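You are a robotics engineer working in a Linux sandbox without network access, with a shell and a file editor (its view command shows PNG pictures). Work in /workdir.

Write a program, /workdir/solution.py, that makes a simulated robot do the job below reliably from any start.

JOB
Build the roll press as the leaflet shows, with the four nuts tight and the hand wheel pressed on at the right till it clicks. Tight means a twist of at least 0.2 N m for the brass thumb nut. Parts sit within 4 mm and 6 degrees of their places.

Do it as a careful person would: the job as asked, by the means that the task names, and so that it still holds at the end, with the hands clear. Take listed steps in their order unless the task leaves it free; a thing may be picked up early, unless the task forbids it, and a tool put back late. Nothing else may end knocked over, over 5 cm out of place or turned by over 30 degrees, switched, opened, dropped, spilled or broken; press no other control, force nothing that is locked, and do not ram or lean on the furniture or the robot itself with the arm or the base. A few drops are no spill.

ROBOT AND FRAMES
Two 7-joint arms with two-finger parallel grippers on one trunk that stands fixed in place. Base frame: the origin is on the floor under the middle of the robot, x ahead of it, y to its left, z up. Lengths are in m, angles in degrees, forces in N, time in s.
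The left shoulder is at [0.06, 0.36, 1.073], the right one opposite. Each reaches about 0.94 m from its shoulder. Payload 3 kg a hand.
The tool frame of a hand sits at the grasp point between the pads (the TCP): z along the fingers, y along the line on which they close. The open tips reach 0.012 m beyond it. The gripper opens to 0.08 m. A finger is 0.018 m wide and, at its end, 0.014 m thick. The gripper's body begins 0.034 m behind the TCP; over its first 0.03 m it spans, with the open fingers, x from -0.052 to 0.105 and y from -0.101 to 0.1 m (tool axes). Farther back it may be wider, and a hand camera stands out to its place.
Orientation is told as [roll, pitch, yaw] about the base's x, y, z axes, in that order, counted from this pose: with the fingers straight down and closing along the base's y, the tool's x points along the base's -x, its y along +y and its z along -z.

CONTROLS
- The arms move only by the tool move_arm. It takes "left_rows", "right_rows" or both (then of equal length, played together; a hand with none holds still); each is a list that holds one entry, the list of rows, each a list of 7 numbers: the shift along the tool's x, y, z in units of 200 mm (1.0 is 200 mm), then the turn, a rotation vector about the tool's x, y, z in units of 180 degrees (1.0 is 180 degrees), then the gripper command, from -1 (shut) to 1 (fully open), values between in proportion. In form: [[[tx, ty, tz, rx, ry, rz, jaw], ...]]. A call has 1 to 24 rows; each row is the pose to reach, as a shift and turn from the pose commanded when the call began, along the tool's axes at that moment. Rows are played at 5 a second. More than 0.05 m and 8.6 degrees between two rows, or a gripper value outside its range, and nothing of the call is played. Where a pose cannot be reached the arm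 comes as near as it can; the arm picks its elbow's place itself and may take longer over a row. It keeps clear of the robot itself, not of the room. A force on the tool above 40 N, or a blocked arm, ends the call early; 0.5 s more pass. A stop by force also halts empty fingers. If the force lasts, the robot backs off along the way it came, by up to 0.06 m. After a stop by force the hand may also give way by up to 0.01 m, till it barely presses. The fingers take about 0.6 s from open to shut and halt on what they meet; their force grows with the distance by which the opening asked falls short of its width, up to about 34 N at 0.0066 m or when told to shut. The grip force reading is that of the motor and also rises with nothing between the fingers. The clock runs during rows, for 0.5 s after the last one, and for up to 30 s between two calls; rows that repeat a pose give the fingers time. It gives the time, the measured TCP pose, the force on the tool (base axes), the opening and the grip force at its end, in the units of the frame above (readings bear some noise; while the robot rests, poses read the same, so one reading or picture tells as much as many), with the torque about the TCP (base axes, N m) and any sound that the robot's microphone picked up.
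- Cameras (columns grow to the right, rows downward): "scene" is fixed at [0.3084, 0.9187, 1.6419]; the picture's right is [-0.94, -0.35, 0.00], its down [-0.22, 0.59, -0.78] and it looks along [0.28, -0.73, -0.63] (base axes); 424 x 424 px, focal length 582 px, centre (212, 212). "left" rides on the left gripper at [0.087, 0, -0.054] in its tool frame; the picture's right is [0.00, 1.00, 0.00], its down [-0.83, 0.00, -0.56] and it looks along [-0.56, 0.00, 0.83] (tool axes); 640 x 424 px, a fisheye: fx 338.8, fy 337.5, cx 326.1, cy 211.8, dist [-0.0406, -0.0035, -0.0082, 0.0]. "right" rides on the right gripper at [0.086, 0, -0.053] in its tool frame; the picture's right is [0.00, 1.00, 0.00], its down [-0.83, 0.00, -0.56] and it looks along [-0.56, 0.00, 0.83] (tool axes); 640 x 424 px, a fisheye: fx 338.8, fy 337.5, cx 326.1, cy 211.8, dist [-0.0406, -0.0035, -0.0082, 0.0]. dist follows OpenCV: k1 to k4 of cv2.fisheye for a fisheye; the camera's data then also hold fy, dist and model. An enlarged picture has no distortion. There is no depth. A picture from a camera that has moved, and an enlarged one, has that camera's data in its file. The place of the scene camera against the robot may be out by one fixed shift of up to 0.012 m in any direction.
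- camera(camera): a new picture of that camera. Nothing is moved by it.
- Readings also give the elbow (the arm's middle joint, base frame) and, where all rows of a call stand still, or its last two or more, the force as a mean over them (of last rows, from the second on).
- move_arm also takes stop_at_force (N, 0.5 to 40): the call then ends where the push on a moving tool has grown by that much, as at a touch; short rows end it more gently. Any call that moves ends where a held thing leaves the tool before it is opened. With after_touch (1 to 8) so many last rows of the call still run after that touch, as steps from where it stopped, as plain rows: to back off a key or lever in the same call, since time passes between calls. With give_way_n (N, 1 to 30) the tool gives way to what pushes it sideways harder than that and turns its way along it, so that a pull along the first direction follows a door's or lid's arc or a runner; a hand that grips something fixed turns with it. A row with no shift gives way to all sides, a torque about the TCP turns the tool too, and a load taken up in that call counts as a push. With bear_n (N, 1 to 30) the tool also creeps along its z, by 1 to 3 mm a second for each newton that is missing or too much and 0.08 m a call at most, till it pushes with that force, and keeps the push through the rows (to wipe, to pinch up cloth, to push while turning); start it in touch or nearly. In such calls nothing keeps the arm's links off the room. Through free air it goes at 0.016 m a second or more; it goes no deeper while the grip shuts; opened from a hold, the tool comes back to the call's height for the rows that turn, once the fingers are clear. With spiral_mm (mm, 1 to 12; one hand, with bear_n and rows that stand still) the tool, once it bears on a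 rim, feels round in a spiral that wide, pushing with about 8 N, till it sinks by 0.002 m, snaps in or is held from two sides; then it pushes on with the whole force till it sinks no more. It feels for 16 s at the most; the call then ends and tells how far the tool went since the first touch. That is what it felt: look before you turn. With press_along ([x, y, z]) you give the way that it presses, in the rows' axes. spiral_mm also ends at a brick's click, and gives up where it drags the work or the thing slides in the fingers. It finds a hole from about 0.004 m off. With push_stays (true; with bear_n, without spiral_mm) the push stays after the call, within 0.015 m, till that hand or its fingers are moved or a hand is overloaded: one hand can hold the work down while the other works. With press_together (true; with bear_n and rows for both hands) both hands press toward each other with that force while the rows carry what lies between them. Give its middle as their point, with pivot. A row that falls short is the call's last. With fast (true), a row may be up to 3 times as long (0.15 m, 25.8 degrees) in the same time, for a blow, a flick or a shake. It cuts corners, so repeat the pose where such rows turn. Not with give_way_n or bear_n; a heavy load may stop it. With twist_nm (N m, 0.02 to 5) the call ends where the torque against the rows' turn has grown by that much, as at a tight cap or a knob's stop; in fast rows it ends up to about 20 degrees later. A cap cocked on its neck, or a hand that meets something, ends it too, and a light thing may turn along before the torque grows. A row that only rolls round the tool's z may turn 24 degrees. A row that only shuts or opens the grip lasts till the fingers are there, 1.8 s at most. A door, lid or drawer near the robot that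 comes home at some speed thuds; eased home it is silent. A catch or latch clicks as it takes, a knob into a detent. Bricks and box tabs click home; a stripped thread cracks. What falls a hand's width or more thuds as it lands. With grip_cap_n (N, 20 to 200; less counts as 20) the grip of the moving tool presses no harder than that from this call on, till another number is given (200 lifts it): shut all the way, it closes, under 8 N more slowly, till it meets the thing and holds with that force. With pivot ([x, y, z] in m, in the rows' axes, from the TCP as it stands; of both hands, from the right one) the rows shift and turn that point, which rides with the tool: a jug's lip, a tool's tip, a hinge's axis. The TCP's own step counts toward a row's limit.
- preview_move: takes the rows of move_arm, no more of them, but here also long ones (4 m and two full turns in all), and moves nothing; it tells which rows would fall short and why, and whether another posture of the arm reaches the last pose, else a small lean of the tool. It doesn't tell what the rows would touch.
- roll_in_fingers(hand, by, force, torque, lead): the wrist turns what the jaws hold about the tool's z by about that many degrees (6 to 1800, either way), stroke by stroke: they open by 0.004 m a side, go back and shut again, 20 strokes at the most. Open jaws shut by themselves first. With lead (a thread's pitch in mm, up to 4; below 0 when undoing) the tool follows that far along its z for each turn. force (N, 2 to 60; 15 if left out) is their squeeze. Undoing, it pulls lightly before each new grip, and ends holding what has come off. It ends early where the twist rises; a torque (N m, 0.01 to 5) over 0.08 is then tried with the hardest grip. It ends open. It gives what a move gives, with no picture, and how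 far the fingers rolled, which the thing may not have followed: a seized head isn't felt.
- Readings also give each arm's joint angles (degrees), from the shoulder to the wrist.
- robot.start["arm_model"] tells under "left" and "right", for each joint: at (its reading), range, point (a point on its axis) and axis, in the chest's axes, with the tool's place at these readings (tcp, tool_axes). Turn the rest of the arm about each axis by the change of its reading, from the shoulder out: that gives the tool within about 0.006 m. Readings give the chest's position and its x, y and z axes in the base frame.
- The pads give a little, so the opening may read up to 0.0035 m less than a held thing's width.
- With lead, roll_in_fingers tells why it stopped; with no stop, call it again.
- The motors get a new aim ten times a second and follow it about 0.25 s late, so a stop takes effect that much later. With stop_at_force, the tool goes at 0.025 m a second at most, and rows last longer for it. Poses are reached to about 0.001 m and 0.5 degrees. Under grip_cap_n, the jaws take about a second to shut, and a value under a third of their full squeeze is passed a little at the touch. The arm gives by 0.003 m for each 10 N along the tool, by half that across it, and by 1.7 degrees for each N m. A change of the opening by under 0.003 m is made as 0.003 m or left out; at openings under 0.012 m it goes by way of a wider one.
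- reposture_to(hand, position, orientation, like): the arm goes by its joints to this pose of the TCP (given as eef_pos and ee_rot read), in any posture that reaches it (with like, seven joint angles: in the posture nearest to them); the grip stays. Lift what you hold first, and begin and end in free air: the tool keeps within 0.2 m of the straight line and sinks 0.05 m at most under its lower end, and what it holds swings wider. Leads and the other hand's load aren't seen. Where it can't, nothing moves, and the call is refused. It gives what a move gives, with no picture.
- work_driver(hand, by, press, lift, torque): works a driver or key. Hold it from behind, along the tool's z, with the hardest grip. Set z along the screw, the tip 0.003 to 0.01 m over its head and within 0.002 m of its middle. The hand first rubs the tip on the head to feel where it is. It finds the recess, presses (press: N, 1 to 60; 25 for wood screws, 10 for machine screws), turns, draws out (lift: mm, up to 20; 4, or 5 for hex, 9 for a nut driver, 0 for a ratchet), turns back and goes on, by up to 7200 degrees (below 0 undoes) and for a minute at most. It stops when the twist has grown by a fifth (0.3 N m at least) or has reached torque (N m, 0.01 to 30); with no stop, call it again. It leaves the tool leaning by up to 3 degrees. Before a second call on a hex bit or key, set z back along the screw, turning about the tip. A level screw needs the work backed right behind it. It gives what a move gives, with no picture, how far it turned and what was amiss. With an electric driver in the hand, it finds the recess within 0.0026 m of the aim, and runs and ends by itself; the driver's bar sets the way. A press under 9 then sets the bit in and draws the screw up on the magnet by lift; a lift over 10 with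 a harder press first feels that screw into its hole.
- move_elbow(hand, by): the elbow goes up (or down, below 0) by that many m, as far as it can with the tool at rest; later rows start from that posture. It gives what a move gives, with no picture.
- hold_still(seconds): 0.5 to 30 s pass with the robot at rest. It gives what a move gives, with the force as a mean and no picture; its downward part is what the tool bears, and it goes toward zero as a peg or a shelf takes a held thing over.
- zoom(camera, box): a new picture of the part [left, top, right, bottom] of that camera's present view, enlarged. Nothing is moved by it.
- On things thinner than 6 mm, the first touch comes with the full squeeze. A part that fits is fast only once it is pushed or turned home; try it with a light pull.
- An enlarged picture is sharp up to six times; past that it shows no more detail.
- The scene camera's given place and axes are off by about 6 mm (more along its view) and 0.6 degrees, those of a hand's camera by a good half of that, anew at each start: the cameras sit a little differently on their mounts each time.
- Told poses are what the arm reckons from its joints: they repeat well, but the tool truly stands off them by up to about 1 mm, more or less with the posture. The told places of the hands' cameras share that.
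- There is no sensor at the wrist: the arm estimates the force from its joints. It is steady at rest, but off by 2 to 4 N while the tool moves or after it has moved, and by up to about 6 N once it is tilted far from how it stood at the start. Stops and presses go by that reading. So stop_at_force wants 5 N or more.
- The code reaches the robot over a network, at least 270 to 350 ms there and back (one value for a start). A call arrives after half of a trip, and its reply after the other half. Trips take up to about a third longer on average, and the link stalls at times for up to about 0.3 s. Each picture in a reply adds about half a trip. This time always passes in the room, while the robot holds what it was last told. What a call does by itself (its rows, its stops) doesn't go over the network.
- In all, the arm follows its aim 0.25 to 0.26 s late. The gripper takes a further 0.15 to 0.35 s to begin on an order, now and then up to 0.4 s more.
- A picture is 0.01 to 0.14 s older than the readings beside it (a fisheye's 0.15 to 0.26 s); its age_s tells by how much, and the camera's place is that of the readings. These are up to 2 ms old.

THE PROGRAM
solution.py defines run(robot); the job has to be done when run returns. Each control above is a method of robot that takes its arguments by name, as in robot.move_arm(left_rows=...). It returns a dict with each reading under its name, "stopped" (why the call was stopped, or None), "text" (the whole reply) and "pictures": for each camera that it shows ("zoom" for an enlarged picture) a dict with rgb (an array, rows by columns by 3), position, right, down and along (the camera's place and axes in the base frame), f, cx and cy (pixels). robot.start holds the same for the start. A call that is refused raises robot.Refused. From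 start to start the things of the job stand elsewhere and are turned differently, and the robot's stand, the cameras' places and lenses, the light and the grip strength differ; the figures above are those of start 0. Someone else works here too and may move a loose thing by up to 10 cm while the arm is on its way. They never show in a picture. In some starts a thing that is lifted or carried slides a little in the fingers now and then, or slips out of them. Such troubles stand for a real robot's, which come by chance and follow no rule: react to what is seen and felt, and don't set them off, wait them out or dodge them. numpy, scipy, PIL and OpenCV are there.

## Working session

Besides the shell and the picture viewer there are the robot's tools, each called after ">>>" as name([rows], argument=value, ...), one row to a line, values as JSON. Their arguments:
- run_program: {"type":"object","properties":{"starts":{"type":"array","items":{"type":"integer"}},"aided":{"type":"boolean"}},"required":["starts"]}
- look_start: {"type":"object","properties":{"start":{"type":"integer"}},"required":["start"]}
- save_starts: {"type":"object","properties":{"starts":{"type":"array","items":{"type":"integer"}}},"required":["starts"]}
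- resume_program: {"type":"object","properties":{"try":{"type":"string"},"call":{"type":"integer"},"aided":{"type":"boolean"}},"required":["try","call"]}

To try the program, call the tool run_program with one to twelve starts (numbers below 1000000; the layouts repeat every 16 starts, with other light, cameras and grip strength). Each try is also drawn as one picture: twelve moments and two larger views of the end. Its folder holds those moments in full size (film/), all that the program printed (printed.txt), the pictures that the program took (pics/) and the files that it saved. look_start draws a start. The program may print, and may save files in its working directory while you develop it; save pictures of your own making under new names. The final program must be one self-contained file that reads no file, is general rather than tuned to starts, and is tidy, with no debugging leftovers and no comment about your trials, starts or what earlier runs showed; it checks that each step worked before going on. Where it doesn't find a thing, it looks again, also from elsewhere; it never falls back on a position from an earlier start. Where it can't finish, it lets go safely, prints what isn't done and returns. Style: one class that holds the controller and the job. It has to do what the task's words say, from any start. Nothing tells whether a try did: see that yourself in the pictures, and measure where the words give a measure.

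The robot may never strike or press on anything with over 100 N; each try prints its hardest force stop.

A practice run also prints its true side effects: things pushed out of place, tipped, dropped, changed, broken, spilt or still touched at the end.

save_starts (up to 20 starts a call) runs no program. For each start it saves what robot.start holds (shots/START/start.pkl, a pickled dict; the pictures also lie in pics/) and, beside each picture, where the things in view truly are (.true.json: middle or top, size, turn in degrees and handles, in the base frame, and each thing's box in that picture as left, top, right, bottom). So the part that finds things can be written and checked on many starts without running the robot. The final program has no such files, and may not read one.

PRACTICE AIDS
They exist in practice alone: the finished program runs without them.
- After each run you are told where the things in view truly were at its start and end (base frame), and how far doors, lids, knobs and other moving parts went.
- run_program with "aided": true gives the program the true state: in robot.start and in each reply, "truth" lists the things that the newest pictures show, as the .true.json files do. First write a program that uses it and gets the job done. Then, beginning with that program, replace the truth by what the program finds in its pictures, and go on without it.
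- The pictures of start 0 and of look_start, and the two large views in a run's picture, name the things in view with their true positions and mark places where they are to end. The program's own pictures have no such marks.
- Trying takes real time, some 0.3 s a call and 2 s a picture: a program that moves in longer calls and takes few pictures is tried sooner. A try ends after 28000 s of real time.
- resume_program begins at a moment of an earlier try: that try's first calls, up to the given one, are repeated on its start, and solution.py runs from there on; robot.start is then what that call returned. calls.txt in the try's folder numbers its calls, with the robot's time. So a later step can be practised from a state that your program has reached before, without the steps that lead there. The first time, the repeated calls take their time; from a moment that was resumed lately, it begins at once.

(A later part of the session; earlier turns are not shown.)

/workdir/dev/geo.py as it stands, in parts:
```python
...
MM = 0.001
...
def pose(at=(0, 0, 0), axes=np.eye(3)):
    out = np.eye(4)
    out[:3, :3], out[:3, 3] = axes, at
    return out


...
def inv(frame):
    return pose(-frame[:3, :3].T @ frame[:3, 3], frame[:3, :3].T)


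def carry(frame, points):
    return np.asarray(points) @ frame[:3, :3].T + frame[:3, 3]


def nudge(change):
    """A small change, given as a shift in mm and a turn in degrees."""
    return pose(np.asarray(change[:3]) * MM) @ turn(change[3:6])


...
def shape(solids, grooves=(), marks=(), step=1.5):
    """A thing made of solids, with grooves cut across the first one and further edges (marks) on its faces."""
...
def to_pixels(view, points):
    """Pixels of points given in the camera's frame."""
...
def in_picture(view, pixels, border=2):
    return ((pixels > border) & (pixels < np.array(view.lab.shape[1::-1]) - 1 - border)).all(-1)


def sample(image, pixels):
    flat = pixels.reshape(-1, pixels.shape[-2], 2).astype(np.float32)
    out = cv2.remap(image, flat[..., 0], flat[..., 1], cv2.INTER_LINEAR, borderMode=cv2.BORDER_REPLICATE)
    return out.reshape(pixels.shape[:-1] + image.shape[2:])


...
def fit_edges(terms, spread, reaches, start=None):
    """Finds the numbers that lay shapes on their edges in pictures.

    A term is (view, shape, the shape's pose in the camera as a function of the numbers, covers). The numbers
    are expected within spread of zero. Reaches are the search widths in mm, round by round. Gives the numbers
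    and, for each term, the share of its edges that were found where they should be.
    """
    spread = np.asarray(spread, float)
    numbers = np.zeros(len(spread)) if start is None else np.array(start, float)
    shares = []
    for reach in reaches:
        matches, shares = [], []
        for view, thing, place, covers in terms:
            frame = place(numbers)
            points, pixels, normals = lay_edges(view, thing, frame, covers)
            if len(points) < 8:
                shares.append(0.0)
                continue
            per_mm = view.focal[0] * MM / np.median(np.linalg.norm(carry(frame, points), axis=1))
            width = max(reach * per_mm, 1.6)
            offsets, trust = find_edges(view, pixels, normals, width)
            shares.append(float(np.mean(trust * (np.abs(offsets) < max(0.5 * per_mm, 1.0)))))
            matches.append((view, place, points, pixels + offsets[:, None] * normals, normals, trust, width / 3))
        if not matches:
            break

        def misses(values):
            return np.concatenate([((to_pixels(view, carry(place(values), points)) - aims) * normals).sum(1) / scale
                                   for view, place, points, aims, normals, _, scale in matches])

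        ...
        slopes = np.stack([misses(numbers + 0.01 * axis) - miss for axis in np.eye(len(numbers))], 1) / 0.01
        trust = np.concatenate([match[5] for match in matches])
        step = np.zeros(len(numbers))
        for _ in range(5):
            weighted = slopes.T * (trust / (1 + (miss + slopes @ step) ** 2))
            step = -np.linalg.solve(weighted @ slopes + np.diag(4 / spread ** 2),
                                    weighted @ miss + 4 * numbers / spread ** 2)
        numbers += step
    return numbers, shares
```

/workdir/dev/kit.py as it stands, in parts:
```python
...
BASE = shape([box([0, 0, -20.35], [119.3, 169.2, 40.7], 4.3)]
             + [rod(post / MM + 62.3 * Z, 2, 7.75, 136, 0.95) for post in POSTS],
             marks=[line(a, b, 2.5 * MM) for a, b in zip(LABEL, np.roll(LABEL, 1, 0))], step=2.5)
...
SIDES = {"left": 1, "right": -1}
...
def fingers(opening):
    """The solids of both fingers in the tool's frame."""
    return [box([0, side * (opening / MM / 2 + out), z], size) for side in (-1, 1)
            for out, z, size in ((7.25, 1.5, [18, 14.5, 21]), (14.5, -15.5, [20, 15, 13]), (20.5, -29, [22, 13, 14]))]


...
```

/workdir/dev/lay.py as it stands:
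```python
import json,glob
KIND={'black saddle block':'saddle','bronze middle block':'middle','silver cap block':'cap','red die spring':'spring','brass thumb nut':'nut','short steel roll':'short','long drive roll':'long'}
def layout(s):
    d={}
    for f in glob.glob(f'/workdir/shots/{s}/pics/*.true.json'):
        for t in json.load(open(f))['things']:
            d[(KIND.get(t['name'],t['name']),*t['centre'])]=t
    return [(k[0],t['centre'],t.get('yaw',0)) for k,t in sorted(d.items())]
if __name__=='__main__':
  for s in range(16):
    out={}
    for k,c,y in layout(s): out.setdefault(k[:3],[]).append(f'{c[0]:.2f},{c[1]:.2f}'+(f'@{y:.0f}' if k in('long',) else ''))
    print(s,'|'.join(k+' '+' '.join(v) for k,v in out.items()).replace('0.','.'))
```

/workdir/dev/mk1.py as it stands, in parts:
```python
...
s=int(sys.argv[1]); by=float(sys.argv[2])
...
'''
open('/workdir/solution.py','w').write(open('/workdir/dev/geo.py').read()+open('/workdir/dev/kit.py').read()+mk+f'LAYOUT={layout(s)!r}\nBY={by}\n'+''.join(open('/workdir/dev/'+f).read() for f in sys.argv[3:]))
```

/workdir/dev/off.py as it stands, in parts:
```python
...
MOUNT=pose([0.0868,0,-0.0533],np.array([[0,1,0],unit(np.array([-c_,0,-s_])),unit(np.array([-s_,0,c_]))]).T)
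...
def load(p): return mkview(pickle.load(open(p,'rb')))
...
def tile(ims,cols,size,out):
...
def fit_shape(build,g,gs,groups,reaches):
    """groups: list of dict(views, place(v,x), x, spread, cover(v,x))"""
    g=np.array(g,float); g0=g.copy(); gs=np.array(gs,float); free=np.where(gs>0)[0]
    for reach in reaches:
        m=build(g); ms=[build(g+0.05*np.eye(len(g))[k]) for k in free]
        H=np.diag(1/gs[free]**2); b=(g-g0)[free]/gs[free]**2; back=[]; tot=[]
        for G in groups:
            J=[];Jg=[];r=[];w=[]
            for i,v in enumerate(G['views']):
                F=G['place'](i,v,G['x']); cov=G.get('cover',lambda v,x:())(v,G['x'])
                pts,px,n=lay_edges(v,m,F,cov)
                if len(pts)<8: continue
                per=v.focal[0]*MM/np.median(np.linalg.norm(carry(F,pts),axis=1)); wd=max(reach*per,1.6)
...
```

View /workdir/runs/006_start14/film.png

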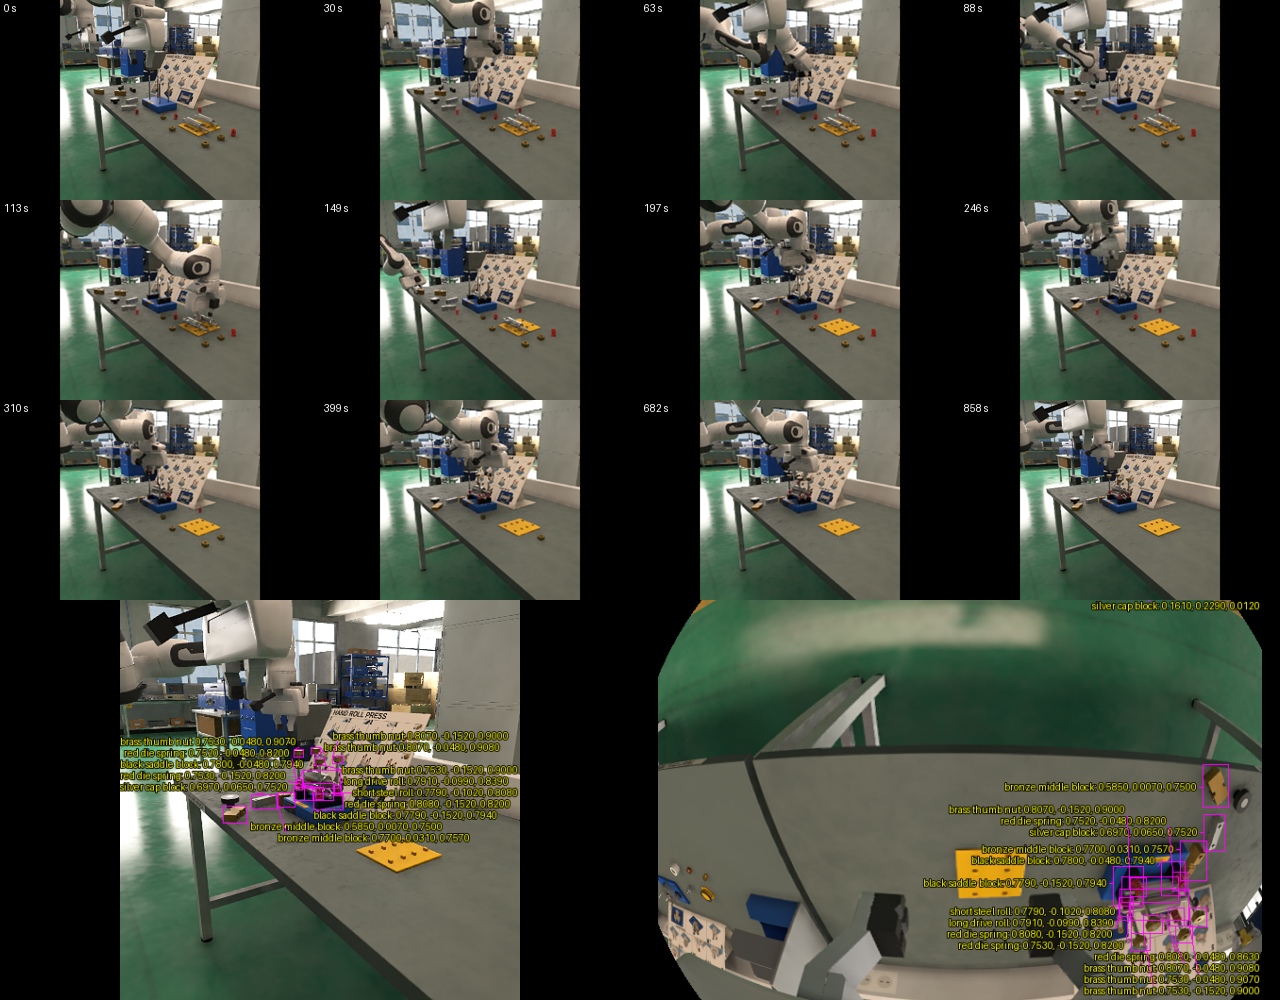

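```bash
cd /workdir; cat > dev/lg.sh <<'E'
#!/bin/bash
# compact log view
sed -E "s/ \|  \[.*joints allow.*\]$//; s/ STOP None//; s/, /,/g; s/ +/ /g; s/'name': //g; s/'size': \[[^]]*\],//g; s/,'foot_top_z': \[[^]]*\]//g; s/'centre': //g" "$1" | grep -v '^pic '
E
chmod +x dev/lg.sh; dev/lg.sh runs/006_start14/log.txt | sed -n '30,105p' | grep -v '^near\|^hover' | cut -c1-250
```

```text
refine saddle [-0.34 2.84 0.63] [0.96]
down t=85.2 l [815.9 317.4 760.2] [-0.3,-10.0,85.8] F [-0.7,-1.3,0.7] T [0.22,0.0,0.0] w 0.0359 0.0
jaw t=86.8 l [815.7 317.2 760.1] [-0.2,-10.0,85.8] F [-0.7,-1.4,0.8] T [0.2,0.0,0.03] w 0.0199 30.2
lift t=88.2 l [815.3 317.4 789.8] [-0.2,-10.0,85.8] F [-0.1,-1.0,-1.8] T [0.12,0.06,-0.07] w 0.0199 29.7
carry t=93.2 l [781.1 -46.5 939.7] [-0.3,-9.9,0.4] F [0.1,-2.2,0.7] T [0.35,0.07,0.15] w 0.0199 29.9
inhand saddle [ 0.67 -0.03 0.04 0.14 0.16 -0.08] [0.99]
align t=94.9 l [781.4 -47.8 938.8] [0.2,-10.2,-0.2] F [0.1,-1.4,0.9] T [0.3,0.2,0.11] w 0.0199 29.4
insert t=98.0 l [781.9 -47.7 886. ] [0.2,-10.1,0.3] F [-0.7,-1.7,0.9] T [0.24,0.03,0.18] w 0.0199 30.2
jaw t=99.8 l [781.9 -47.8 886.2] [0.2,-10.1,0.3] F [-0.8,-1.7,1.6] T [0.27,0.0,0.16] w 0.0359 0.1
leave t=101.2 l [781.5 -47.6 949.4] [0.2,-10.2,0.3] F [-0.6,-1.4,-0.1] T [0.27,0.07,0.01] w 0.0359 0.1
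[{'black saddle block',[0.78,-0.151,0.794],'yaw': 90.0,'tilt': 0},{'black saddle block',[0.779,-0.048,0.794],'yaw': 90.0,'tilt': 0}]
===== short roll right 7.7 [ 0.82 -0.404 0.766 -88. 0. -0. ] [ 0.78 -0.099 0.809 89.997 0. -0. ]
park t=106.5 l [ 450. 450.8 1068.3] [-0.4,0.0,0.0] F [-0.6,-3.3,0.3] T [0.4,-0.09,0.13] w 0.0359 0.1
refine short roll [ 0.21 2.01 -0.23] [0.52]
down t=114.5 r [ 819.7 -402. 765.6] [0.1,-0.4,-88.3] F [0.6,0.7,1.6] T [0.02,0.06,0.02] w 0.05 0.0
jaw t=116.3 r [ 819.6 -402.1 765.7] [0.1,-0.4,-88.3] F [-0.1,0.7,1.7] T [0.01,0.01,0.02] w 0.0335 30.2
lift t=117.9 r [ 820.2 -402.3 796.1] [0.1,-0.4,-88.3] F [-1.8,0.8,-5.0] T [-0.2,-0.11,0.05] w 0.0335 30.3
carry t=123.5 r [ 785.1 -150.5 951.5] [0.1,-0.1,60.4] F [0.1,-0.5,-4.7] T [-0.03,0.06,0.06] w 0.0335 30.4
carry t=125.5 r [779.8 -99.4 936. ] [0.0,0.1,89.7] F [0.7,1.4,-4.3] T [-0.16,-0.01,0.11] w 0.0335 30.1
inhand short roll [-2.43 -0.01 3.12 0. -0.58 0.1 ] [0.91]
align t=127.1 r [ 780.7 -101. 938.7] [0.0,0.1,90.2] F [0.3,1.6,-4.6] T [-0.17,0.05,0.16] w 0.0335 29.8
insert t=133.0 r [ 780. -102.2 812.4] [0.0,0.1,90.2] F [-0.7,0.7,-1.9] T [-0.1,0.0,0.15] w 0.0335 29.7
jaw t=134.6 r [ 780. -102.2 812.5] [0.0,0.1,90.2] F [-0.7,-0.7,1.0] T [0.03,-0.02,0.07] w 0.0415 0.0
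leave t=136.4 r [ 780.6 -101.5 950.1] [0.0,0.1,90.2] F [0.3,1.7,1.3] T [-0.29,0.13,0.07] w 0.0415 0.1
[{'black saddle block',[0.78,-0.152,0.794],'yaw': 90.0,'tilt': 0},{'black saddle block',[0.781,-0.048,0.794],'yaw': 90.0,'tilt': 0},{'short steel roll',[0.78,-0.102,0.808],'yaw': 0.0,'tilt': 90}]
===== middle left 120.9 [ 0.588 0.375 0.766 -58. -29.682 -18.547] [ 0.781 -0.15 0.836 0.096 0.058 -35. ]
park t=140.9 r [ 450.1 -450. 1071.2] [0.2,0.0,0.0] F [0.4,1.4,1.9] T [-0.22,0.09,0.04] w 0.0415 0.0
refine middle [ 0.68 0.77 -0.26] [0.97]
down t=148.5 l [588.9 375.6 766.8] [0.2,-35.1,-58.2] F [-1.3,-4.1,1.2] T [0.56,-0.1,0.2] w 0.0359 0.1
jaw t=150.1 l [588.7 375.6 766.8] [0.1,-35.1,-58.1] F [-1.5,-3.9,1.1] T [0.45,-0.12,0.17] w 0.02 30.5
lift t=151.7 l [589.4 376.2 796.3] [0.2,-35.1,-58.1] F [-1.2,-3.6,-4.9] T [0.23,-0.18,0.08] w 0.02 29.5
carry t=156.1 l [745. -51.1 962.2] [0.6,-32.2,-10.9] F [0.5,-3.9,-4.5] T [0.29,0.13,0.14] w 0.02 30.0
inhand middle [-1.31 0.52 -0.04 0.29 -1.31 0.2 ] [0.96]
align t=157.6 l [744.8 -51.5 962.4] [0.6,-32.2,-11.0] F [0.1,-3.7,-4.4] T [0.26,0.12,0.14] w 0.02 29.5
insert t=158.6 l [744.8 -51.5 962.4] [0.6,-32.2,-11.0] F [0.3,-3.9,-4.2] T [0.26,0.13,0.14] w 0.02 29.8
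jaw t=160.2 l [744.8 -51.5 962.4] [0.6,-32.2,-11.0] F [0.7,-2.9,-0.9] T [0.36,-0.07,0.09] w 0.036 0.0
leave t=161.4 l [744.9 -51.4 949.9] [0.6,-32.2,-11.0] F [0.4,-2.4,-0.4] T [0.21,0.05,-0.04] w 0.036 0.1
[{'black saddle block',[0.78,-0.152,0.794],'yaw': 90.0,'tilt': 0},{'black saddle block',[0.781,-0.048,0.794],'yaw': 90.0,'tilt': 0},{'short steel roll',[0.78,-0.102,0.808],'yaw': 0.0,'tilt': 90}]
===== middle left 46.2 [ 0.697 0.255 0.766 -47. -7.314 -6.82 ] [ 0.781 -0.047 0.836 0.096 0.017 -10. ]
refine middle [ 0.47 1.03 -0.35] [0.97]
down t=168.8 l [697.9 256.7 766.1] [-0.2,-10.2,-47.1] F [-0.1,-2.7,1.4] T [0.3,0.02,0.32] w 0.036 0.1
jaw t=170.4 l [698. 256.6 766.3] [-0.2,-10.2,-46.9] F [0.4,-3.1,1.2] T [0.35,-0.02,0.32] w 0.02 30.3
lift t=171.8 l [697.3 257.1 795.7] [-0.2,-10.2,-47.0] F [0.0,-2.1,-5.5] T [0.19,-0.24,0.01] w 0.02 29.7
carry t=175.2 l [759. 30.9 961.1] [0.1,-9.2,-12.2] F [-0.1,-2.7,-3.5] T [0.16,0.07,0.02] w 0.02 30.3
inhand middle [-1.08 1.6 1.09 0.13 0.05 -0.3 ] [0.97]
align t=176.7 l [759.2 31.1 961.3] [0.1,-9.3,-12.2] F [-0.2,-2.5,-3.5] T [0.14,0.06,0.02] w 0.02 29.8
insert t=177.7 l [759.1 31.1 961.3] [0.1,-9.3,-12.2] F [-0.2,-2.7,-3.3] T [0.16,0.07,0.03] w 0.02 30.0
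jaw t=179.5 l [759.1 31.1 961.3] [0.1,-9.3,-12.2] F [-0.1,-3.1,-0.6] T [0.07,0.19,0.08] w 0.036 0.0
leave t=180.7 l [759.4 31.1 949.9] [0.1,-9.3,-12.2] F [-0.3,-1.9,0.5] T [0.15,0.15,0.1] w 0.036 0.1
[{'black saddle block',[0.78,-0.152,0.794],'yaw': 90.0,'tilt': 0},{'black saddle block',[0.781,-0.048,0.794],'yaw': 90.0,'tilt': 0},{'short steel roll',[0.78,-0.102,0.808],'yaw': 0.0,'tilt': 90}]
===== long roll right 8.3 [ 0.754 -0.417 0.766 92. 0. -0. ] [ 0.78 -0.099 0.844 89.997 0. -0. ]
park t=182.4 l [760. 32.9 971.7] [0.0,-9.2,-12.2] F [-0.9,-2.2,-0.5] T [0.33,0.01,0.0] w 0.036 0.1
refine long roll [ 0.18 0.42 -0.04] [0.3]
down t=190.7 r [ 754.4 -416.9 766.5] [-0.1,-0.1,92.3] F [0.1,1.4,2.1] T [-0.22,-0.09,0.14] w 0.0495 0.0
jaw t=192.2 r [ 754.2 -416.9 766.4] [0.0,-0.1,92.3] F [0.5,1.3,2.1] T [-0.19,0.01,0.12] w 0.0335 29.6
lift t=193.8 r [ 754.4 -416.6 796.1] [0.0,0.0,92.3] F [-1.7,1.6,-4.8] T [-0.05,-0.17,0.15] w 0.0335 30.1
carry t=197.4 r [778.6 -99.2 936.2] [-0.2,0.0,90.3] F [-1.3,2.0,-5.2] T [-0.25,0.01,0.21] w 0.0335 29.8
inhand long roll [ 1.28 0.54 2.19 -0.03 0.31 0.09] [0.52]
align t=199.1 r [781. -99. 938.2] [0.0,-0.4,90.3] F [-0.8,1.9,-5.9] T [-0.18,-0.02,0.03] w 0.0335 30.2
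insert t=204.0 r [780.2 -97.9 846.7] [0.0,-0.4,90.3] F [-0.4,0.9,-3.1] T [-0.29,0.04,0.0] w 0.0335 30.2
jaw t=205.8 r [780.9 -98.1 847.3] [-0.1,-0.4,90.3] F [2.1,1.9,2.7] T [-0.01,0.01,-0.11] w 0.0418 0.5
leave t=207.4 r [780. -97.9 949.8] [0.0,-0.4,90.3] F [0.2,1.0,-0.3] T [0.0,0.01,0.2] w 0.0415 0.0
[{'black saddle block',[0.78,-0.152,0.794],'yaw': 90.0,'tilt': 0},{'black saddle block',[0.781,-0.048,0.794],'yaw': 90.0,'tilt': 0},{'short steel roll',[0.78,-0.102,0.808],'yaw': 0.0,'tilt': 90},{'long drive roll',[0.789,-0.099,0.84],'yaw': -178.0,'t
===== cap right 3.1 [ 0.628 -0.049 0.756 -18. 0. -0. ] [ 0.78 -0.151 0.858 -0.003 0. -0. ]
park t=208.9 l [759.6 33.9 981.6] [0.0,-9.4,-11.6] F [-1.2,-1.6,-1.3] T [0.2,-0.1,-0.15] w 0.036 0.1
```

```bash
cd /workdir; grep -n "t=156.1\|t=157.6\|t=175.2\|t=182.4" runs/006_start14/log.txt | cut -c1-600; sed -n '55,64p' runs/006_start14/calls.txt | cut -c1-200; dev/lg.sh runs/006_start14/log.txt | grep -v "STOP None" | grep STOP | cut -c1-330 | head -20
```

```text
86:carry t=156.1 l [745.  -51.1 962.2] [0.6, -32.2, -10.9] F [0.5, -3.9, -4.5] T [0.29, 0.13, 0.14] w 0.02 30.0 STOP None |  ['left hand out of reach, approached as far as the arm can=row 17 (row 17: joint 1 at its end (1 is at the shoulder); short by 0.025 m and 3.0 degrees)', "left joints allow a turn about the tool's z of=[270.0, -60.0]"]
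89:align t=157.6 l [744.8 -51.5 962.4] [0.6, -32.2, -11.0] F [0.1, -3.7, -4.4] T [0.26, 0.12, 0.14] w 0.02 29.5 STOP None |  ['left hand out of reach, approached as far as the arm can=row 1 (row 1: joint 1 at its end (1 is at the shoulder); short by 0.036 m and 4.0 degrees)', "left joints allow a turn about the tool's z of=[270.0, -60.0]"]
103:carry t=175.2 l [759.   30.9 961.1] [0.1, -9.2, -12.2] F [-0.1, -2.7, -3.5] T [0.16, 0.07, 0.02] w 0.02 30.3 STOP None |  ['left hand out of reach, approached as far as the arm can=row 12 (row 12: joint 1 at its end (1 is at the shoulder); short by 0.042 m and 6.0 degrees)', "left joints allow a turn about the tool's z of=[250.0, -70.0]"]
113:park t=182.4 l [760.   32.9 971.7] [0.0, -9.2, -12.2] F [-0.9, -2.2, -0.5] T [0.33, 0.01, 0.0] w 0.036 0.1 STOP None |  ['left hand out of reach, approached as far as the arm can=row 1 (row 1: joint 1 at its end (1 is at the shoulder); short by 0.003 m and 0.0 degrees)', "left joints allow a turn about the tool's z of=[250.0, -70.0]"]
55 123.5 s move_arm
56 125.5 s move_arm
57 125.8 s zoom
58 127.1 s move_arm
59 133.0 s move_arm
60 134.6 s move_arm
61 136.4 s move_arm
62 136.7 s zoom
63 140.9 s move_arm
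64 145.5 s move_arm
carry t=222.6 r [686.4 -89.3 950.6] [-0.2,-0.7,-10.4] F [1.1,0.6,1.3] T [-0.02,0.15,0.11] w 0.01 0.0 STOP stopped in row 9 (right hand): the force on the tool passed its limit at 40 N (the readings are from after the stop); the commanded pose is now the measured one
align t=224.5 r [ 716.3 -106.9 943.3] [-1.1,-4.2,-3.6] F [-5.6,5.7,2.0] T [-0.55,-0.45,0.23] w 0.0 0.1 STOP stopped in row 3 (left hand): the force on the tool passed its limit at 40 N (the readings are from after the stop); the commanded pose is now the measured one
insert t=226.0 r [ 718.2 -107.7 940.9] [-1.1,-4.6,-3.1] F [-1.6,0.5,-0.9] T [-0.05,-0.08,0.2] w 0.0 0.0 STOP stopped in row 1 (right hand): the force on the tool changed by as much as was asked; the commanded pose now lies on the row's line,as far along as the tool got
hover t=232.8 r [715. -76.6 969.9] [-0.9,-3.6,-0.2] F [-0.7,0.6,2.6] T [-0.13,0.0,0.12] w 0.036 0.0 STOP stopped in row 4 (right hand): the force on the tool passed its limit at 40 N (the readings are from after the stop); the commanded pose is now the measured one
near t=234.4 r [713.8 -65.3 957.3] [0.3,-4.3,0.7] F [-0.8,0.5,0.1] T [-0.14,0.02,-0.09] w 0.036 0.0 STOP stopped in row 2 (right hand): the force on the tool passed its limit at 40 N (the readings are from after the stop); the commanded pose is now the measured one
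down t=235.9 r [712.9 -62.1 950. ] [-0.1,-4.1,0.9] F [0.5,1.2,0.5] T [-0.14,0.06,0.11] w 0.036 0.1 STOP stopped in row 1 (right hand): the force on the tool changed by as much as was asked; the commanded pose now lies on the row's line,as far along as the tool got
carry t=240.8 r [747.7 -45.4 953.6] [1.3,-5.7,1.6] F [-1.3,0.4,1.7] T [-0.33,-0.05,0.05] w 0.0 0.2 STOP stopped in row 4 (right hand): the force on the tool passed its limit at 42 N (the readings are from after the stop); the commanded pose is now the measured one
align t=242.9 r [ 750.7 -87.3 1006.8] [-0.3,-5.8,-1.2] F [-1.5,0.3,2.2] T [-0.09,-0.21,0.02] w 0.0 0.0 STOP stopped in row 4 (left hand): the force on the tool passed its limit at 40 N (the readings are from after the stop) (hand on the other arm); the commanded pose is now the measured one
insert t=244.5 r [ 751.8 -95.1 1011.3] [-0.3,-5.8,-2.0] F [-1.3,0.1,-0.3] T [-0.2,0.05,0.14] w 0.0 0.1 STOP stopped in row 1 (right hand): the force on the tool changed by as much as was asked; the commanded pose now lies on the row's line,as far along as the tool got
carry t=262.6 r [804.7 -45.1 941.7] [0.1,-6.9,31.8] F [-3.9,-0.9,1.2] T [0.12,-0.3,0.22] w 0.0167 29.9 STOP stopped in row 12 (right hand): the force on the tool passed its limit at 40 N (the readings are from after the stop) (hand on the other arm); the commanded pose is now the measured one
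insert t=265.8 r [805.7 -49.6 933.6] [0.1,-5.1,30.4] F [-1.9,0.1,0.2] T [-0.14,-0.05,0.09] w 0.0166 30.1 STOP stopped in row 1 (right hand): the force on the tool changed by as much as was asked (hand on the other arm); the commanded pose now lies on the row's line,as far along as the tool got
insert t=358.4 r [804.5 -49.8 929.9] [-0.5,-2.7,29.3] F [-0.1,2.1,-0.3] T [-0.21,0.13,0.03] w 0.0254 30.4 STOP stopped in row 1 (right hand): the force on the tool changed by as much as was asked; the commanded pose now lies on the row's line,as far along as the tool got
roll t=377.7 r [792.7 -48.9 928. ] [1.3,-9.7,10.2] F [-1.7,1.0,1.3] T [0.09,-0.11,0.17] w 0.0 17.3 STOP the grip shut on nothing | ['left_mean force=[-1.4,-2.35,0.32]','right_mean force=[-1.76,1.2,1.29]','stops so far=7,the hardest at 42 N','fingers rolled=1.0','strokes=1']
insert t=402.5 r [ 804.4 -151.5 915.3] [-0.1,-0.3,15.4] F [-0.9,1.4,3.6] T [-0.08,-0.08,-0.11] w 0.0253 30.4 STOP stopped in row 1 (right hand): the force on the tool changed by as much as was asked; the commanded pose now lies on the row's line,as far along as the tool got
roll t=567.5 r [ 806.1 -150.9 909.8] [-0.3,-1.1,-58.5] F [0.2,1.6,0.3] T [-0.19,-0.16,0.0] w 0.0397 0.0 STOP the twist at the wrist rose to the torque asked for | ['left_mean force=[0.16,-1.47,-0.39]','right_mean force=[0.39,1.48,0.34]','stops so far=7,the hardest at 42 N','fingers rolled=867.0','strokes=7']
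insert t=590.9 r [751.9 -47.7 913.8] [0.1,-0.5,29.9] F [0.6,1.3,3.3] T [0.03,0.08,0.02] w 0.0248 30.0 STOP stopped in row 1 (right hand): the force on the tool changed by as much as was asked; the commanded pose now lies on the row's line,as far along as the tool got
roll t=628.9 r [752.3 -48.8 913.5] [-1.0,-0.4,109.3] F [0.6,0.8,0.5] T [-0.17,-0.04,0.04] w 0.0389 0.0 STOP the force on the tool passed its limit at 40 N (the readings are from after the stop); the commanded pose is now the measured one | ['stops so far=8,the hardest at 42 N','fingers rolled=214.0','strokes=5']
insert t=653.3 r [ 751.3 -151.6 914.8] [0.0,-0.2,15.2] F [-1.2,0.6,1.9] T [-0.09,0.01,0.02] w 0.0254 30.2 STOP stopped in row 1 (right hand): the force on the tool changed by as much as was asked; the commanded pose now lies on the row's line,as far along as the tool got
roll t=849.8 r [ 752.7 -151.7 910.7] [-0.4,0.4,-32.0] F [-0.2,0.2,0.1] T [0.0,-0.08,0.12] w 0.0397 0.0 STOP the twist at the wrist rose to the torque asked for | ['left_mean force=[-0.13,-2.14,0.14]','right_mean force=[-0.45,0.46,0.09]','stops so far=8,the hardest at 42 N','fingers rolled=292.0','strokes=4']
```

```bash
cd /workdir; awk '/===== nut/{n++} n>=1' runs/006_start14/log.txt > /tmp/n.txt; dev/lg.sh /tmp/n.txt | grep -v '^near\|^hover\|^left_\|^right_\|^chest\|^t:\|^$\|^lift\|^down' | cut -c1-420 | head -48
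```

```text
===== nut right 35.6 [ 0.674 -0.372 0.754 -5. -0.261 -2.989] [ 0.807 -0.048 0.906 29.997 1.5 -2.598]
park t=341.2 l [792. 102. 964.3] [-1.0,-1.7,7.9] F [0.2,-1.4,0.5] T [0.18,0.24,0.11] w 0.036 0.0
refine nut [-2.58 1.51 0.01] [0.84]
jaw t=349.9 r [ 671.9 -369.8 754. ] [-0.2,-2.9,-5.3] F [-0.7,-0.1,2.6] T [-0.01,0.03,0.06] w 0.0254 30.5
carry t=355.4 r [807.7 -47.3 932. ] [0.2,-4.0,30.5] F [-5.0,-2.9,4.8] T [0.19,-0.37,0.42] w 0.0254 30.1
inhand nut [-2.15 1.14 2.78 -0.01 0.43 0.01] [0.94]
align t=357.0 r [806.1 -48.7 933.1] [-0.3,-3.3,30.0] F [-5.4,-3.5,3.0] T [0.35,-0.59,0.48] w 0.0254 29.9
insert t=358.4 r [804.5 -49.8 929.9] [-0.5,-2.7,29.3] F [-0.1,2.1,-0.3] T [-0.21,0.13,0.03] w 0.0254 30.4 STOP stopped in row 1 (right hand): the force on the tool changed by as much as was asked; the commanded pose now lies on the row's line,as far along as the tool got
roll t=377.7 r [792.7 -48.9 928. ] [1.3,-9.7,10.2] F [-1.7,1.0,1.3] T [0.09,-0.11,0.17] w 0.0 17.3 STOP the grip shut on nothing | ['left_mean force=[-1.4,-2.35,0.32]','right_mean force=[-1.76,1.2,1.29]','stops so far=7,the hardest at 42 N','fingers rolled=1.0','strokes=1']
stops so far: 7,the hardest at 42 N
fingers rolled: 1.0
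strokes: 1
stopped: the grip shut on nothing
[{'brass thumb nut',[0.807,-0.048,0.908],'yaw': 178.0,'tilt': 0}]
jaw t=380.1 r [792.7 -48.8 928. ] [1.3,-9.8,10.2] F [-1.8,1.1,1.3] T [0.08,-0.12,0.16] w 0.0418 0.1
leave t=381.4 r [792.1 -49.2 949. ] [1.0,-9.9,10.6] F [-4.3,-0.1,-2.2] T [-0.24,-0.39,0.17] w 0.0418 0.0
[{'black saddle block',[0.78,-0.152,0.794],'yaw': 90.0,'tilt': 0},{'black saddle block',[0.781,-0.048,0.794],'yaw': 90.0,'tilt': 0},{'short steel roll',[0.78,-0.102,0.808],'yaw': 0.0,'tilt': 90},{'long drive roll',[0.789,-0.099,0.84],'yaw': -178.0,'tilt': 91},{'red die spring',[0.808,-0.048,0.863],'yaw': 80.0,'tilt': 1},{'red die spring',[0.807,-0.152,0.82],'yaw': 85.0,'tilt': 0},{'red die spring',[0.753,-0.152,0.82]
===== nut right 0.1 [ 0.695 -0.531 0.754 -14. 0. -0. ] [ 0.807 -0.151 0.906 14.997 0. -0. ]
park t=382.9 l [793.4 105.2 963.6] [-1.2,-1.2,9.2] F [0.8,-2.2,2.5] T [0.05,-0.01,0.37] w 0.036 0.1
refine nut [-2.02 1.9 0.01] [0.84]
jaw t=393.2 r [ 692.8 -528.3 755.4] [-0.2,0.1,-13.8] F [-0.1,0.4,1.4] T [-0.24,0.09,0.13] w 0.0253 30.1
carry t=398.8 r [ 807.5 -151. 930.1] [-0.3,-0.1,14.8] F [-0.9,1.0,2.2] T [-0.15,-0.31,0.08] w 0.0253 29.8
inhand nut [-2.1 1.21 2.55 0.05 0.49 -0.01] [0.97]
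align t=400.5 r [ 804.2 -152.8 934.5] [0.1,-0.5,15.3] F [-0.8,1.4,1.9] T [0.0,-0.1,0.04] w 0.0253 30.2
insert t=402.5 r [ 804.4 -151.5 915.3] [-0.1,-0.3,15.4] F [-0.9,1.4,3.6] T [-0.08,-0.08,-0.11] w 0.0253 30.4 STOP stopped in row 1 (right hand): the force on the tool changed by as much as was asked; the commanded pose now lies on the row's line,as far along as the tool got
roll t=431.6 r [ 806.1 -151. 914.6] [-0.2,-0.7,14.8] F [-0.3,1.2,0.8] T [-0.17,-0.06,0.19] w 0.0395 0.1 | ['left_mean force=[-0.59,-0.24,-0.43]','right_mean force=[-0.26,1.27,0.89]','stops so far=7,the hardest at 42 N','fingers rolled=360.0','strokes=4']
stops so far: 7,the hardest at 42 N
fingers rolled: 360.0
strokes: 4
[{'brass thumb nut',[0.807,-0.048,0.908],'yaw': 178.0,'tilt': 0},{'brass thumb nut',[0.807,-0.152,0.907],'yaw': 44.0,'tilt': 0}]
roll t=496.0 r [ 806.1 -150.8 912.1] [0.3,-0.4,-85.6] F [0.0,0.8,0.5] T [-0.04,-0.08,-0.13] w 0.0395 0.0 | ['left_mean force=[-0.39,-1.14,-0.21]','right_mean force=[0.02,0.97,0.45]','stops so far=7,the hardest at 42 N','fingers rolled=1000.0','strokes=7']
stops so far: 7,the hardest at 42 N
fingers rolled: 1000.0
strokes: 7
[{'brass thumb nut',[0.807,-0.048,0.908],'yaw': 178.0,'tilt': 0},{'brass thumb nut',[0.807,-0.152,0.903],'yaw': 126.0,'tilt': 0}]
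roll t=567.5 r [ 806.1 -150.9 909.8] [-0.3,-1.1,-58.5] F [0.2,1.6,0.3] T [-0.19,-0.16,0.0] w 0.0397 0.0 STOP the twist at the wrist rose to the torque asked for | ['left_mean force=[0.16,-1.47,-0.39]','right_mean force=[0.39,1.48,0.34]','stops so far=7,the hardest at 42 N','fingers rolled=867.0','strokes=7']
stops so far: 7,the hardest at 42 N
fingers rolled: 867.0
strokes: 7
stopped: the twist at the wrist rose to the torque asked for
[{'brass thumb nut',[0.807,-0.048,0.908],'yaw': 178.0,'tilt': 0},{'brass thumb nut',[0.807,-0.152,0.9],'yaw': 47.0,'tilt': 0}]
jaw t=569.4 r [ 806.1 -151. 909.8] [-0.3,-1.1,-58.5] F [0.2,1.5,0.3] T [-0.19,-0.15,0.01] w 0.0427 0.0
leave t=570.8 r [ 806.2 -151.1 950. ] [-0.3,-1.1,-58.5] F [-0.8,-0.5,2.7] T [0.07,-0.16,0.09] w 0.0427 0.1
[{'black saddle block',[0.78,-0.152,0.794],'yaw': 90.0,'tilt': 0},{'black saddle block',[0.78,-0.048,0.794],'yaw': 90.0,'tilt': 0},{'short steel roll',[0.78,-0.102,0.808],'yaw': 180.0,'tilt': 90},{'long drive roll',[0.791,-0.099,0.839],'yaw': -177.0,'tilt': 91},{'red die spring',[0.808,-0.048,0.863],'yaw': 74.0,'tilt': 1},{'red die spring',[0.808,-0.152,0.82],'yaw': 84.0,'tilt': 0},{'red die spring',[0.753,-0.152,0.8
===== nut right 0.5 [ 0.71 -0.25 0.754 5. 0. -0. ] [ 0.753 -0.048 0.906 29.997 0. -0. ]
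park t=572.3 l [792.5 105.1 962.3] [-0.8,-1.4,8.7] F [0.1,-1.5,-0.4] T [0.08,0.07,0.15] w 0.036 0.1
refine nut [-1.57 0.52 0.01] [0.87]
jaw t=582.5 r [ 709. -248.9 754.1] [0.1,-0.2,5.0] F [0.4,-0.2,0.8] T [-0.07,0.08,0.06] w 0.0248 30.0
```

```bash
cd /workdir
python3 - <<'E'
import pickle,glob
for f in sorted(glob.glob('runs/006_start14/v0[0-2]*.pkl'))[:24]:
    r=pickle.load(open(f,'rb'))['readings']; print(f[-17:-4].split('/')[-1],r['left_joint angles'],r['right_joint angles'])
E
```

```text
v001_cal [28.8, 54.0, 6.9, 50.6, -5.8, 75.6, 34.4] [-9.7, -25.6, -3.0, 145.0, -1.5, 60.8, -11.7]
v002_cal [19.1, 54.0, 19.0, 51.0, -15.4, 77.0, -56.0] [-9.7, -25.6, -3.0, 145.0, -1.5, 60.8, -11.7]
v003_cal [37.5, 53.3, -1.6, 50.1, 1.1, 76.8, 91.3] [-9.7, -25.6, -3.0, 145.0, -1.5, 60.8, -11.7]
v004_cal [40.7, 34.8, -1.2, 91.8, -21.2, 38.1, 54.8] [-9.8, -25.7, -3.0, 145.0, -1.5, 60.8, -11.8]
v005_cal [10.1, -28.1, -21.3, 144.9, -11.4, 61.8, -3.5] [10.2, 36.2, 11.0, 81.7, -7.3, 62.9, 22.5]
v006_cal [10.1, -28.1, -21.3, 144.9, -11.4, 61.8, -3.4] [-2.0, 41.4, 24.3, 74.6, -16.8, 67.4, -66.8]
v007_cal [10.1, -28.1, -21.3, 144.9, -11.4, 61.8, -3.5] [22.7, 35.6, 1.4, 80.5, -1.2, 63.8, 79.4]
v008_cal [10.1, -28.1, -21.2, 144.9, -11.4, 61.8, -3.5] [19.4, 18.3, 4.5, 119.5, -24.8, 24.2, 44.7]
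009_pick_sadd [18.0, 45.8, -24.3, 101.6, -38.4, 18.4, -89.4] [-0.4, -26.4, -11.8, 145.2, -6.0, 60.5, -8.4]
010_held_sadd [37.0, 65.2, 2.3, 44.7, -32.4, 45.6, -124.9] [-0.4, -26.4, -11.8, 145.2, -6.0, 60.5, -8.4]
011_done_sadd [36.9, 64.0, 2.5, 45.1, -32.4, 45.8, -124.6] [-0.4, -26.4, -11.8, 145.2, -6.0, 60.5, -8.4]
012_pick_sadd [27.6, 62.6, -34.1, 68.4, 23.6, 57.0, 81.4] [-0.4, -26.4, -11.8, 145.2, -6.0, 60.5, -8.4]
013_held_sadd [37.4, 62.5, -16.2, 43.3, 10.3, 66.6, 27.9] [-0.4, -26.4, -11.8, 145.2, -6.0, 60.5, -8.4]
014_done_sadd [37.1, 63.1, -15.9, 40.7, 9.3, 68.6, 28.4] [-0.4, -26.4, -11.8, 145.2, -5.9, 60.5, -8.4]
015_pick_shor [26.8, -31.9, -36.8, 144.3, -20.4, 63.8, 3.8] [2.6, 57.6, -9.2, 67.0, 9.2, 56.5, 80.8]
016_held_shor [26.8, -31.9, -36.8, 144.3, -20.4, 63.8, 3.8] [7.5, 50.6, 20.2, 64.0, -16.8, 68.1, -62.6]
017_done_shor [26.8, -31.9, -36.7, 144.3, -20.4, 63.8, 3.7] [7.6, 49.9, 19.9, 63.1, -16.2, 69.6, -63.6]
018_pick_midd [109.9, -44.3, -123.3, 139.2, -7.2, 7.2, -75.3] [-19.8, -25.9, 6.3, 144.9, 3.2, 60.9, -15.8]
019_held_midd [163.8, -82.8, -91.8, 82.6, -110.5, 72.1, 60.2] [-19.7, -25.8, 6.3, 144.9, 3.2, 60.9, -15.8]
020_done_midd [163.8, -83.4, -92.7, 82.7, -111.1, 71.2, 60.6] [-19.7, -25.8, 6.3, 144.8, 3.2, 60.9, -15.8]
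021_pick_midd [124.8, -83.0, -102.3, 105.1, -86.4, 66.2, 1.7] [-19.7, -25.8, 6.2, 144.9, 3.2, 60.9, -15.8]
022_held_midd [163.7, -79.8, -91.6, 69.8, -86.1, 85.2, 41.5] [-19.7, -25.8, 6.2, 144.9, 3.2, 60.9, -15.8]
023_done_midd [163.5, -80.4, -92.3, 70.2, -86.4, 84.2, 41.7] [-19.7, -25.8, 6.2, 144.9, 3.2, 60.9, -15.8]
024_pick_long [163.8, -78.8, -91.4, 69.3, -85.2, 85.7, 41.1] [-12.4, 44.7, 9.0, 90.7, -9.4, 45.6, -91.2]
```

```bash
cd /workdir; cat > dev/an1.py <<'E'
import sys; sys.path.insert(0,'/workdir/dev')
from off import *
exec(open('/workdir/dev/kit.py').read())
from lay import layout
R='/workdir/runs/006_start14/'
fix,bases,mount=pickle.load(open(R+'state.pkl','rb'))
B=pose([.78,-.1,.78])
for hand,rng in (('left',range(1,5)),('right',range(5,9))):
    vs=[load(R+f'v{i:03d}_cal.pkl') for i in rng]
    cover=[(shape(fingers(0.08)), inv(mount[hand]))]
    for fs in (0,1):
      def place(n,v):
        F=inv(v.told@nudge(n[:6]))@B@nudge([*n[6:9],0,0,n[9]])
        return np.diag([1+fs*n[10]/100,1+fs*n[10]/100,1,1])@F if fs else F
      terms=[(v,BASE,lambda n,v=v:place(n,v),cover) for v in vs]
      n,sh=fit_edges(terms,[4,4,6,.5,.5,.5,20,20,20,5,2],[10,8,6,4,3,2,1.5,1,1,1,1,1,1])
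      print(hand,fs,n.round(2),np.round(sh,2))
    # each view on its own
    for v in vs:
      n,sh=fit_edges([(v,BASE,lambda n:inv(v.told@fix[hand])@bases[hand]@nudge(n),cover)],[3,3,3,1,1,1],[2,1.5,1,1]); print('   ',n.round(2),np.round(sh,2))
E
python3 dev/an1.py
```

```text
left 0 [ 0.77 -0.77  8.09  0.28  0.35  0.13  0.67  1.79  1.2   0.1   0.  ] [0.81 0.79 0.67 0.69]
left 1 [ 0.84 -0.74  7.3   0.28  0.33  0.11  0.66  1.79  1.33  0.11  0.35] [0.83 0.73 0.67 0.74]
    [-0.1  -0.08  0.06 -0.01  0.02 -0.  ] [0.84]
    [ 0.02 -0.27 -0.94  0.15  0.08  0.01] [0.85]
    [ 0.18  0.03  0.02 -0.03 -0.17  0.05] [0.68]
    [-0.32  0.34  0.6   0.29 -0.07 -0.06] [0.84]
right 0 [-0.09 -3.9  -1.8  -0.08 -0.25 -0.14 -0.26  0.61 -1.72 -0.    0.  ] [0.81 0.85 0.85 0.81]
right 1 [ 0.03 -3.91 -0.69 -0.08 -0.28 -0.13 -0.26  0.61 -1.78 -0.02 -0.46] [0.84 0.85 0.85 0.8 ]
    [-0.29 -0.04  0.13 -0.01  0.05  0.03] [0.84]
    [-0.03  0.5  -0.12  0.1   0.1  -0.05] [0.88]
    [ 0.08 -0.1   0.04 -0.04  0.06  0.01] [0.86]
    [ 0.17 -0.04 -0.27  0.01  0.19 -0.08] [0.82]
```

```bash
cd /workdir
python3 - <<'E'
import re
s=open('/workdir/dev/geo.py').read()
s=s.replace("""    are expected within spread of zero. Reaches are the search widths in mm, round by round. Gives the numbers
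    and, for each term, the share of its edges that were found where they should be.
""","""    are expected within spread of zero. Reaches are the search widths in mm, round by round. Gives the numbers
    and, for each term's edge samples, how surely (0 to 1) they were found where they should be.
""")
s=s.replace("""    shares = []
    for reach in reaches:
        matches, shares = [], []""","""    for reach in reaches:
        matches, hits = [], []""")
s=s.replace("shares.append(0.0)","hits.append(np.zeros(1))")
s=s.replace("shares.append(float(np.mean(trust * (np.abs(offsets) < max(0.5 * per_mm, 1.0)))))","hits.append(trust * (np.abs(offsets) < max(0.5 * per_mm, 1.0)))")
s=s.replace("return numbers, shares","return numbers, hits")
open('/workdir/dev/geo.py','w').write(s)
E
cat > dev/data.py <<'E'
import sys; sys.path.insert(0,'/workdir/dev')
from off import *
exec(open('/workdir/dev/kit.py').read())
from lay import layout
import os
BYS={0:-.1,2:-.1,4:-.1,11:-.1,14:-.1,1:.1,8:.1,12:.1,7:.2}
def views():
    f='/workdir/dev/views.pkl'
    if os.path.exists(f): return pickle.load(open(f,'rb'))
    out=[]
    for s in (0,1,3,7,11,14):
        B=pose([.78,BYS.get(s,0),.78])
        for hand in SIDES:
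            R=f'/workdir/runs/005_start{s}/{hand}_'
            vs=[load(R+f'c{i}z.pkl') for i in range(4)]
            cover=[(shape(fingers(0.08)), inv(MOUNT))]
            terms=[(v,BASE,lambda n,v=v:inv(v.told@nudge(n[:6]))@B@nudge([*n[6:9],0,0,n[9]]),cover) for v in vs]
            n,sh=fit_edges(terms,[4,4,6,.5,.5,.5,20,20,.05,5],[10,8,6,4,3,2,1.5,1,1])
            for nm in ('s0','s1','c0','c1','c2','c3'):
                v=load(R+nm+'.pkl'); v.eye=v.told@nudge(n[:6]); v.base=B@nudge([*n[6:9],0,0,n[9]]); v.start=s; v.name=f'{s}{hand[0]}{nm}'; v.opening=0.08
                v.tool=v.told@inv(MOUNT); del v.pc; out.append(v)
    pickle.dump(out,open(f,'wb')); return out
E
cat > dev/an2.py <<'E'
from data import *
V=views(); ims=[]
CELL=2*MM
GRID=np.stack([*np.meshgrid(np.arange(0.44,1.1,CELL),np.arange(-0.85,0.85,CELL),indexing='ij')],-1)
for v in V:
    if v.name[-2:]!='c0' or 'r' not in v.name: continue
    P=np.concatenate([GRID,np.full(GRID.shape[:2]+(1,),.745)],-1)
    px=to_pixels(v,carry(inv(v.eye),P))
    log=np.log(cv2.GaussianBlur(v.rgb.astype(np.float32),(0,0),.8)+4)
    tone=sample(np.stack([log.mean(2),log[...,0]-log[...,1],log[...,1]-log[...,2]],-1),px)
    L=layout(v.start); c=np.mean([c for k,c,y in L if k in('short','long')],0)
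    m=(np.linalg.norm(GRID-c[:2],axis=-1)<.06)&in_picture(v,px)&(tone[...,2]>.6)&(px[...,1]<300)
    if m.sum(): print(v.name,m.sum(),np.percentile(tone[m],[5,25,50,95],axis=0).T.round(2).tolist())
v=load('/workdir/runs/006_start14/v016_held_shor.pkl')
for f in ('v015_pick_shor','v024_pick_long','v016_held_shor','v010_held_sadd','v017_done_shor','v014_done_sadd'):
    ims.append(load(f'/workdir/runs/006_start14/{f}.pkl').rgb[:,:,::-1])
for f in sorted(glob.glob('/workdir/runs/006_start14/v*held_nut.pkl'))[1:2]+sorted(glob.glob('/workdir/runs/006_start14/v*nut1.pkl'))[3:4]: ims.append(load(f).rgb[:,:,::-1])
tile(ims,4,400,'/workdir/v/m.png')
E
cd dev; python3 an2.py
```

```text
0rc0 1508 [[3.8, 4.18, 4.38, 4.6], [0.26, 0.31, 0.32, 0.37], [0.77, 1.37, 1.61, 2.09]]
1rc0 1459 [[3.79, 4.33, 4.6, 4.75], [0.21, 0.26, 0.26, 0.3], [0.73, 1.15, 1.28, 1.66]]
3rc0 1513 [[3.59, 3.98, 4.18, 4.48], [0.31, 0.39, 0.41, 0.45], [0.73, 1.42, 1.8, 2.24]]
7rc0 1441 [[4.0, 4.25, 4.35, 4.6], [0.27, 0.33, 0.35, 0.38], [0.71, 1.34, 1.69, 1.93]]
11rc0 1424 [[3.71, 4.13, 4.28, 4.48], [0.27, 0.34, 0.36, 0.38], [0.76, 1.35, 1.45, 1.78]]
14rc0 1552 [[3.65, 4.13, 4.34, 4.54], [0.26, 0.33, 0.34, 0.38], [0.75, 1.37, 1.55, 1.98]]
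```

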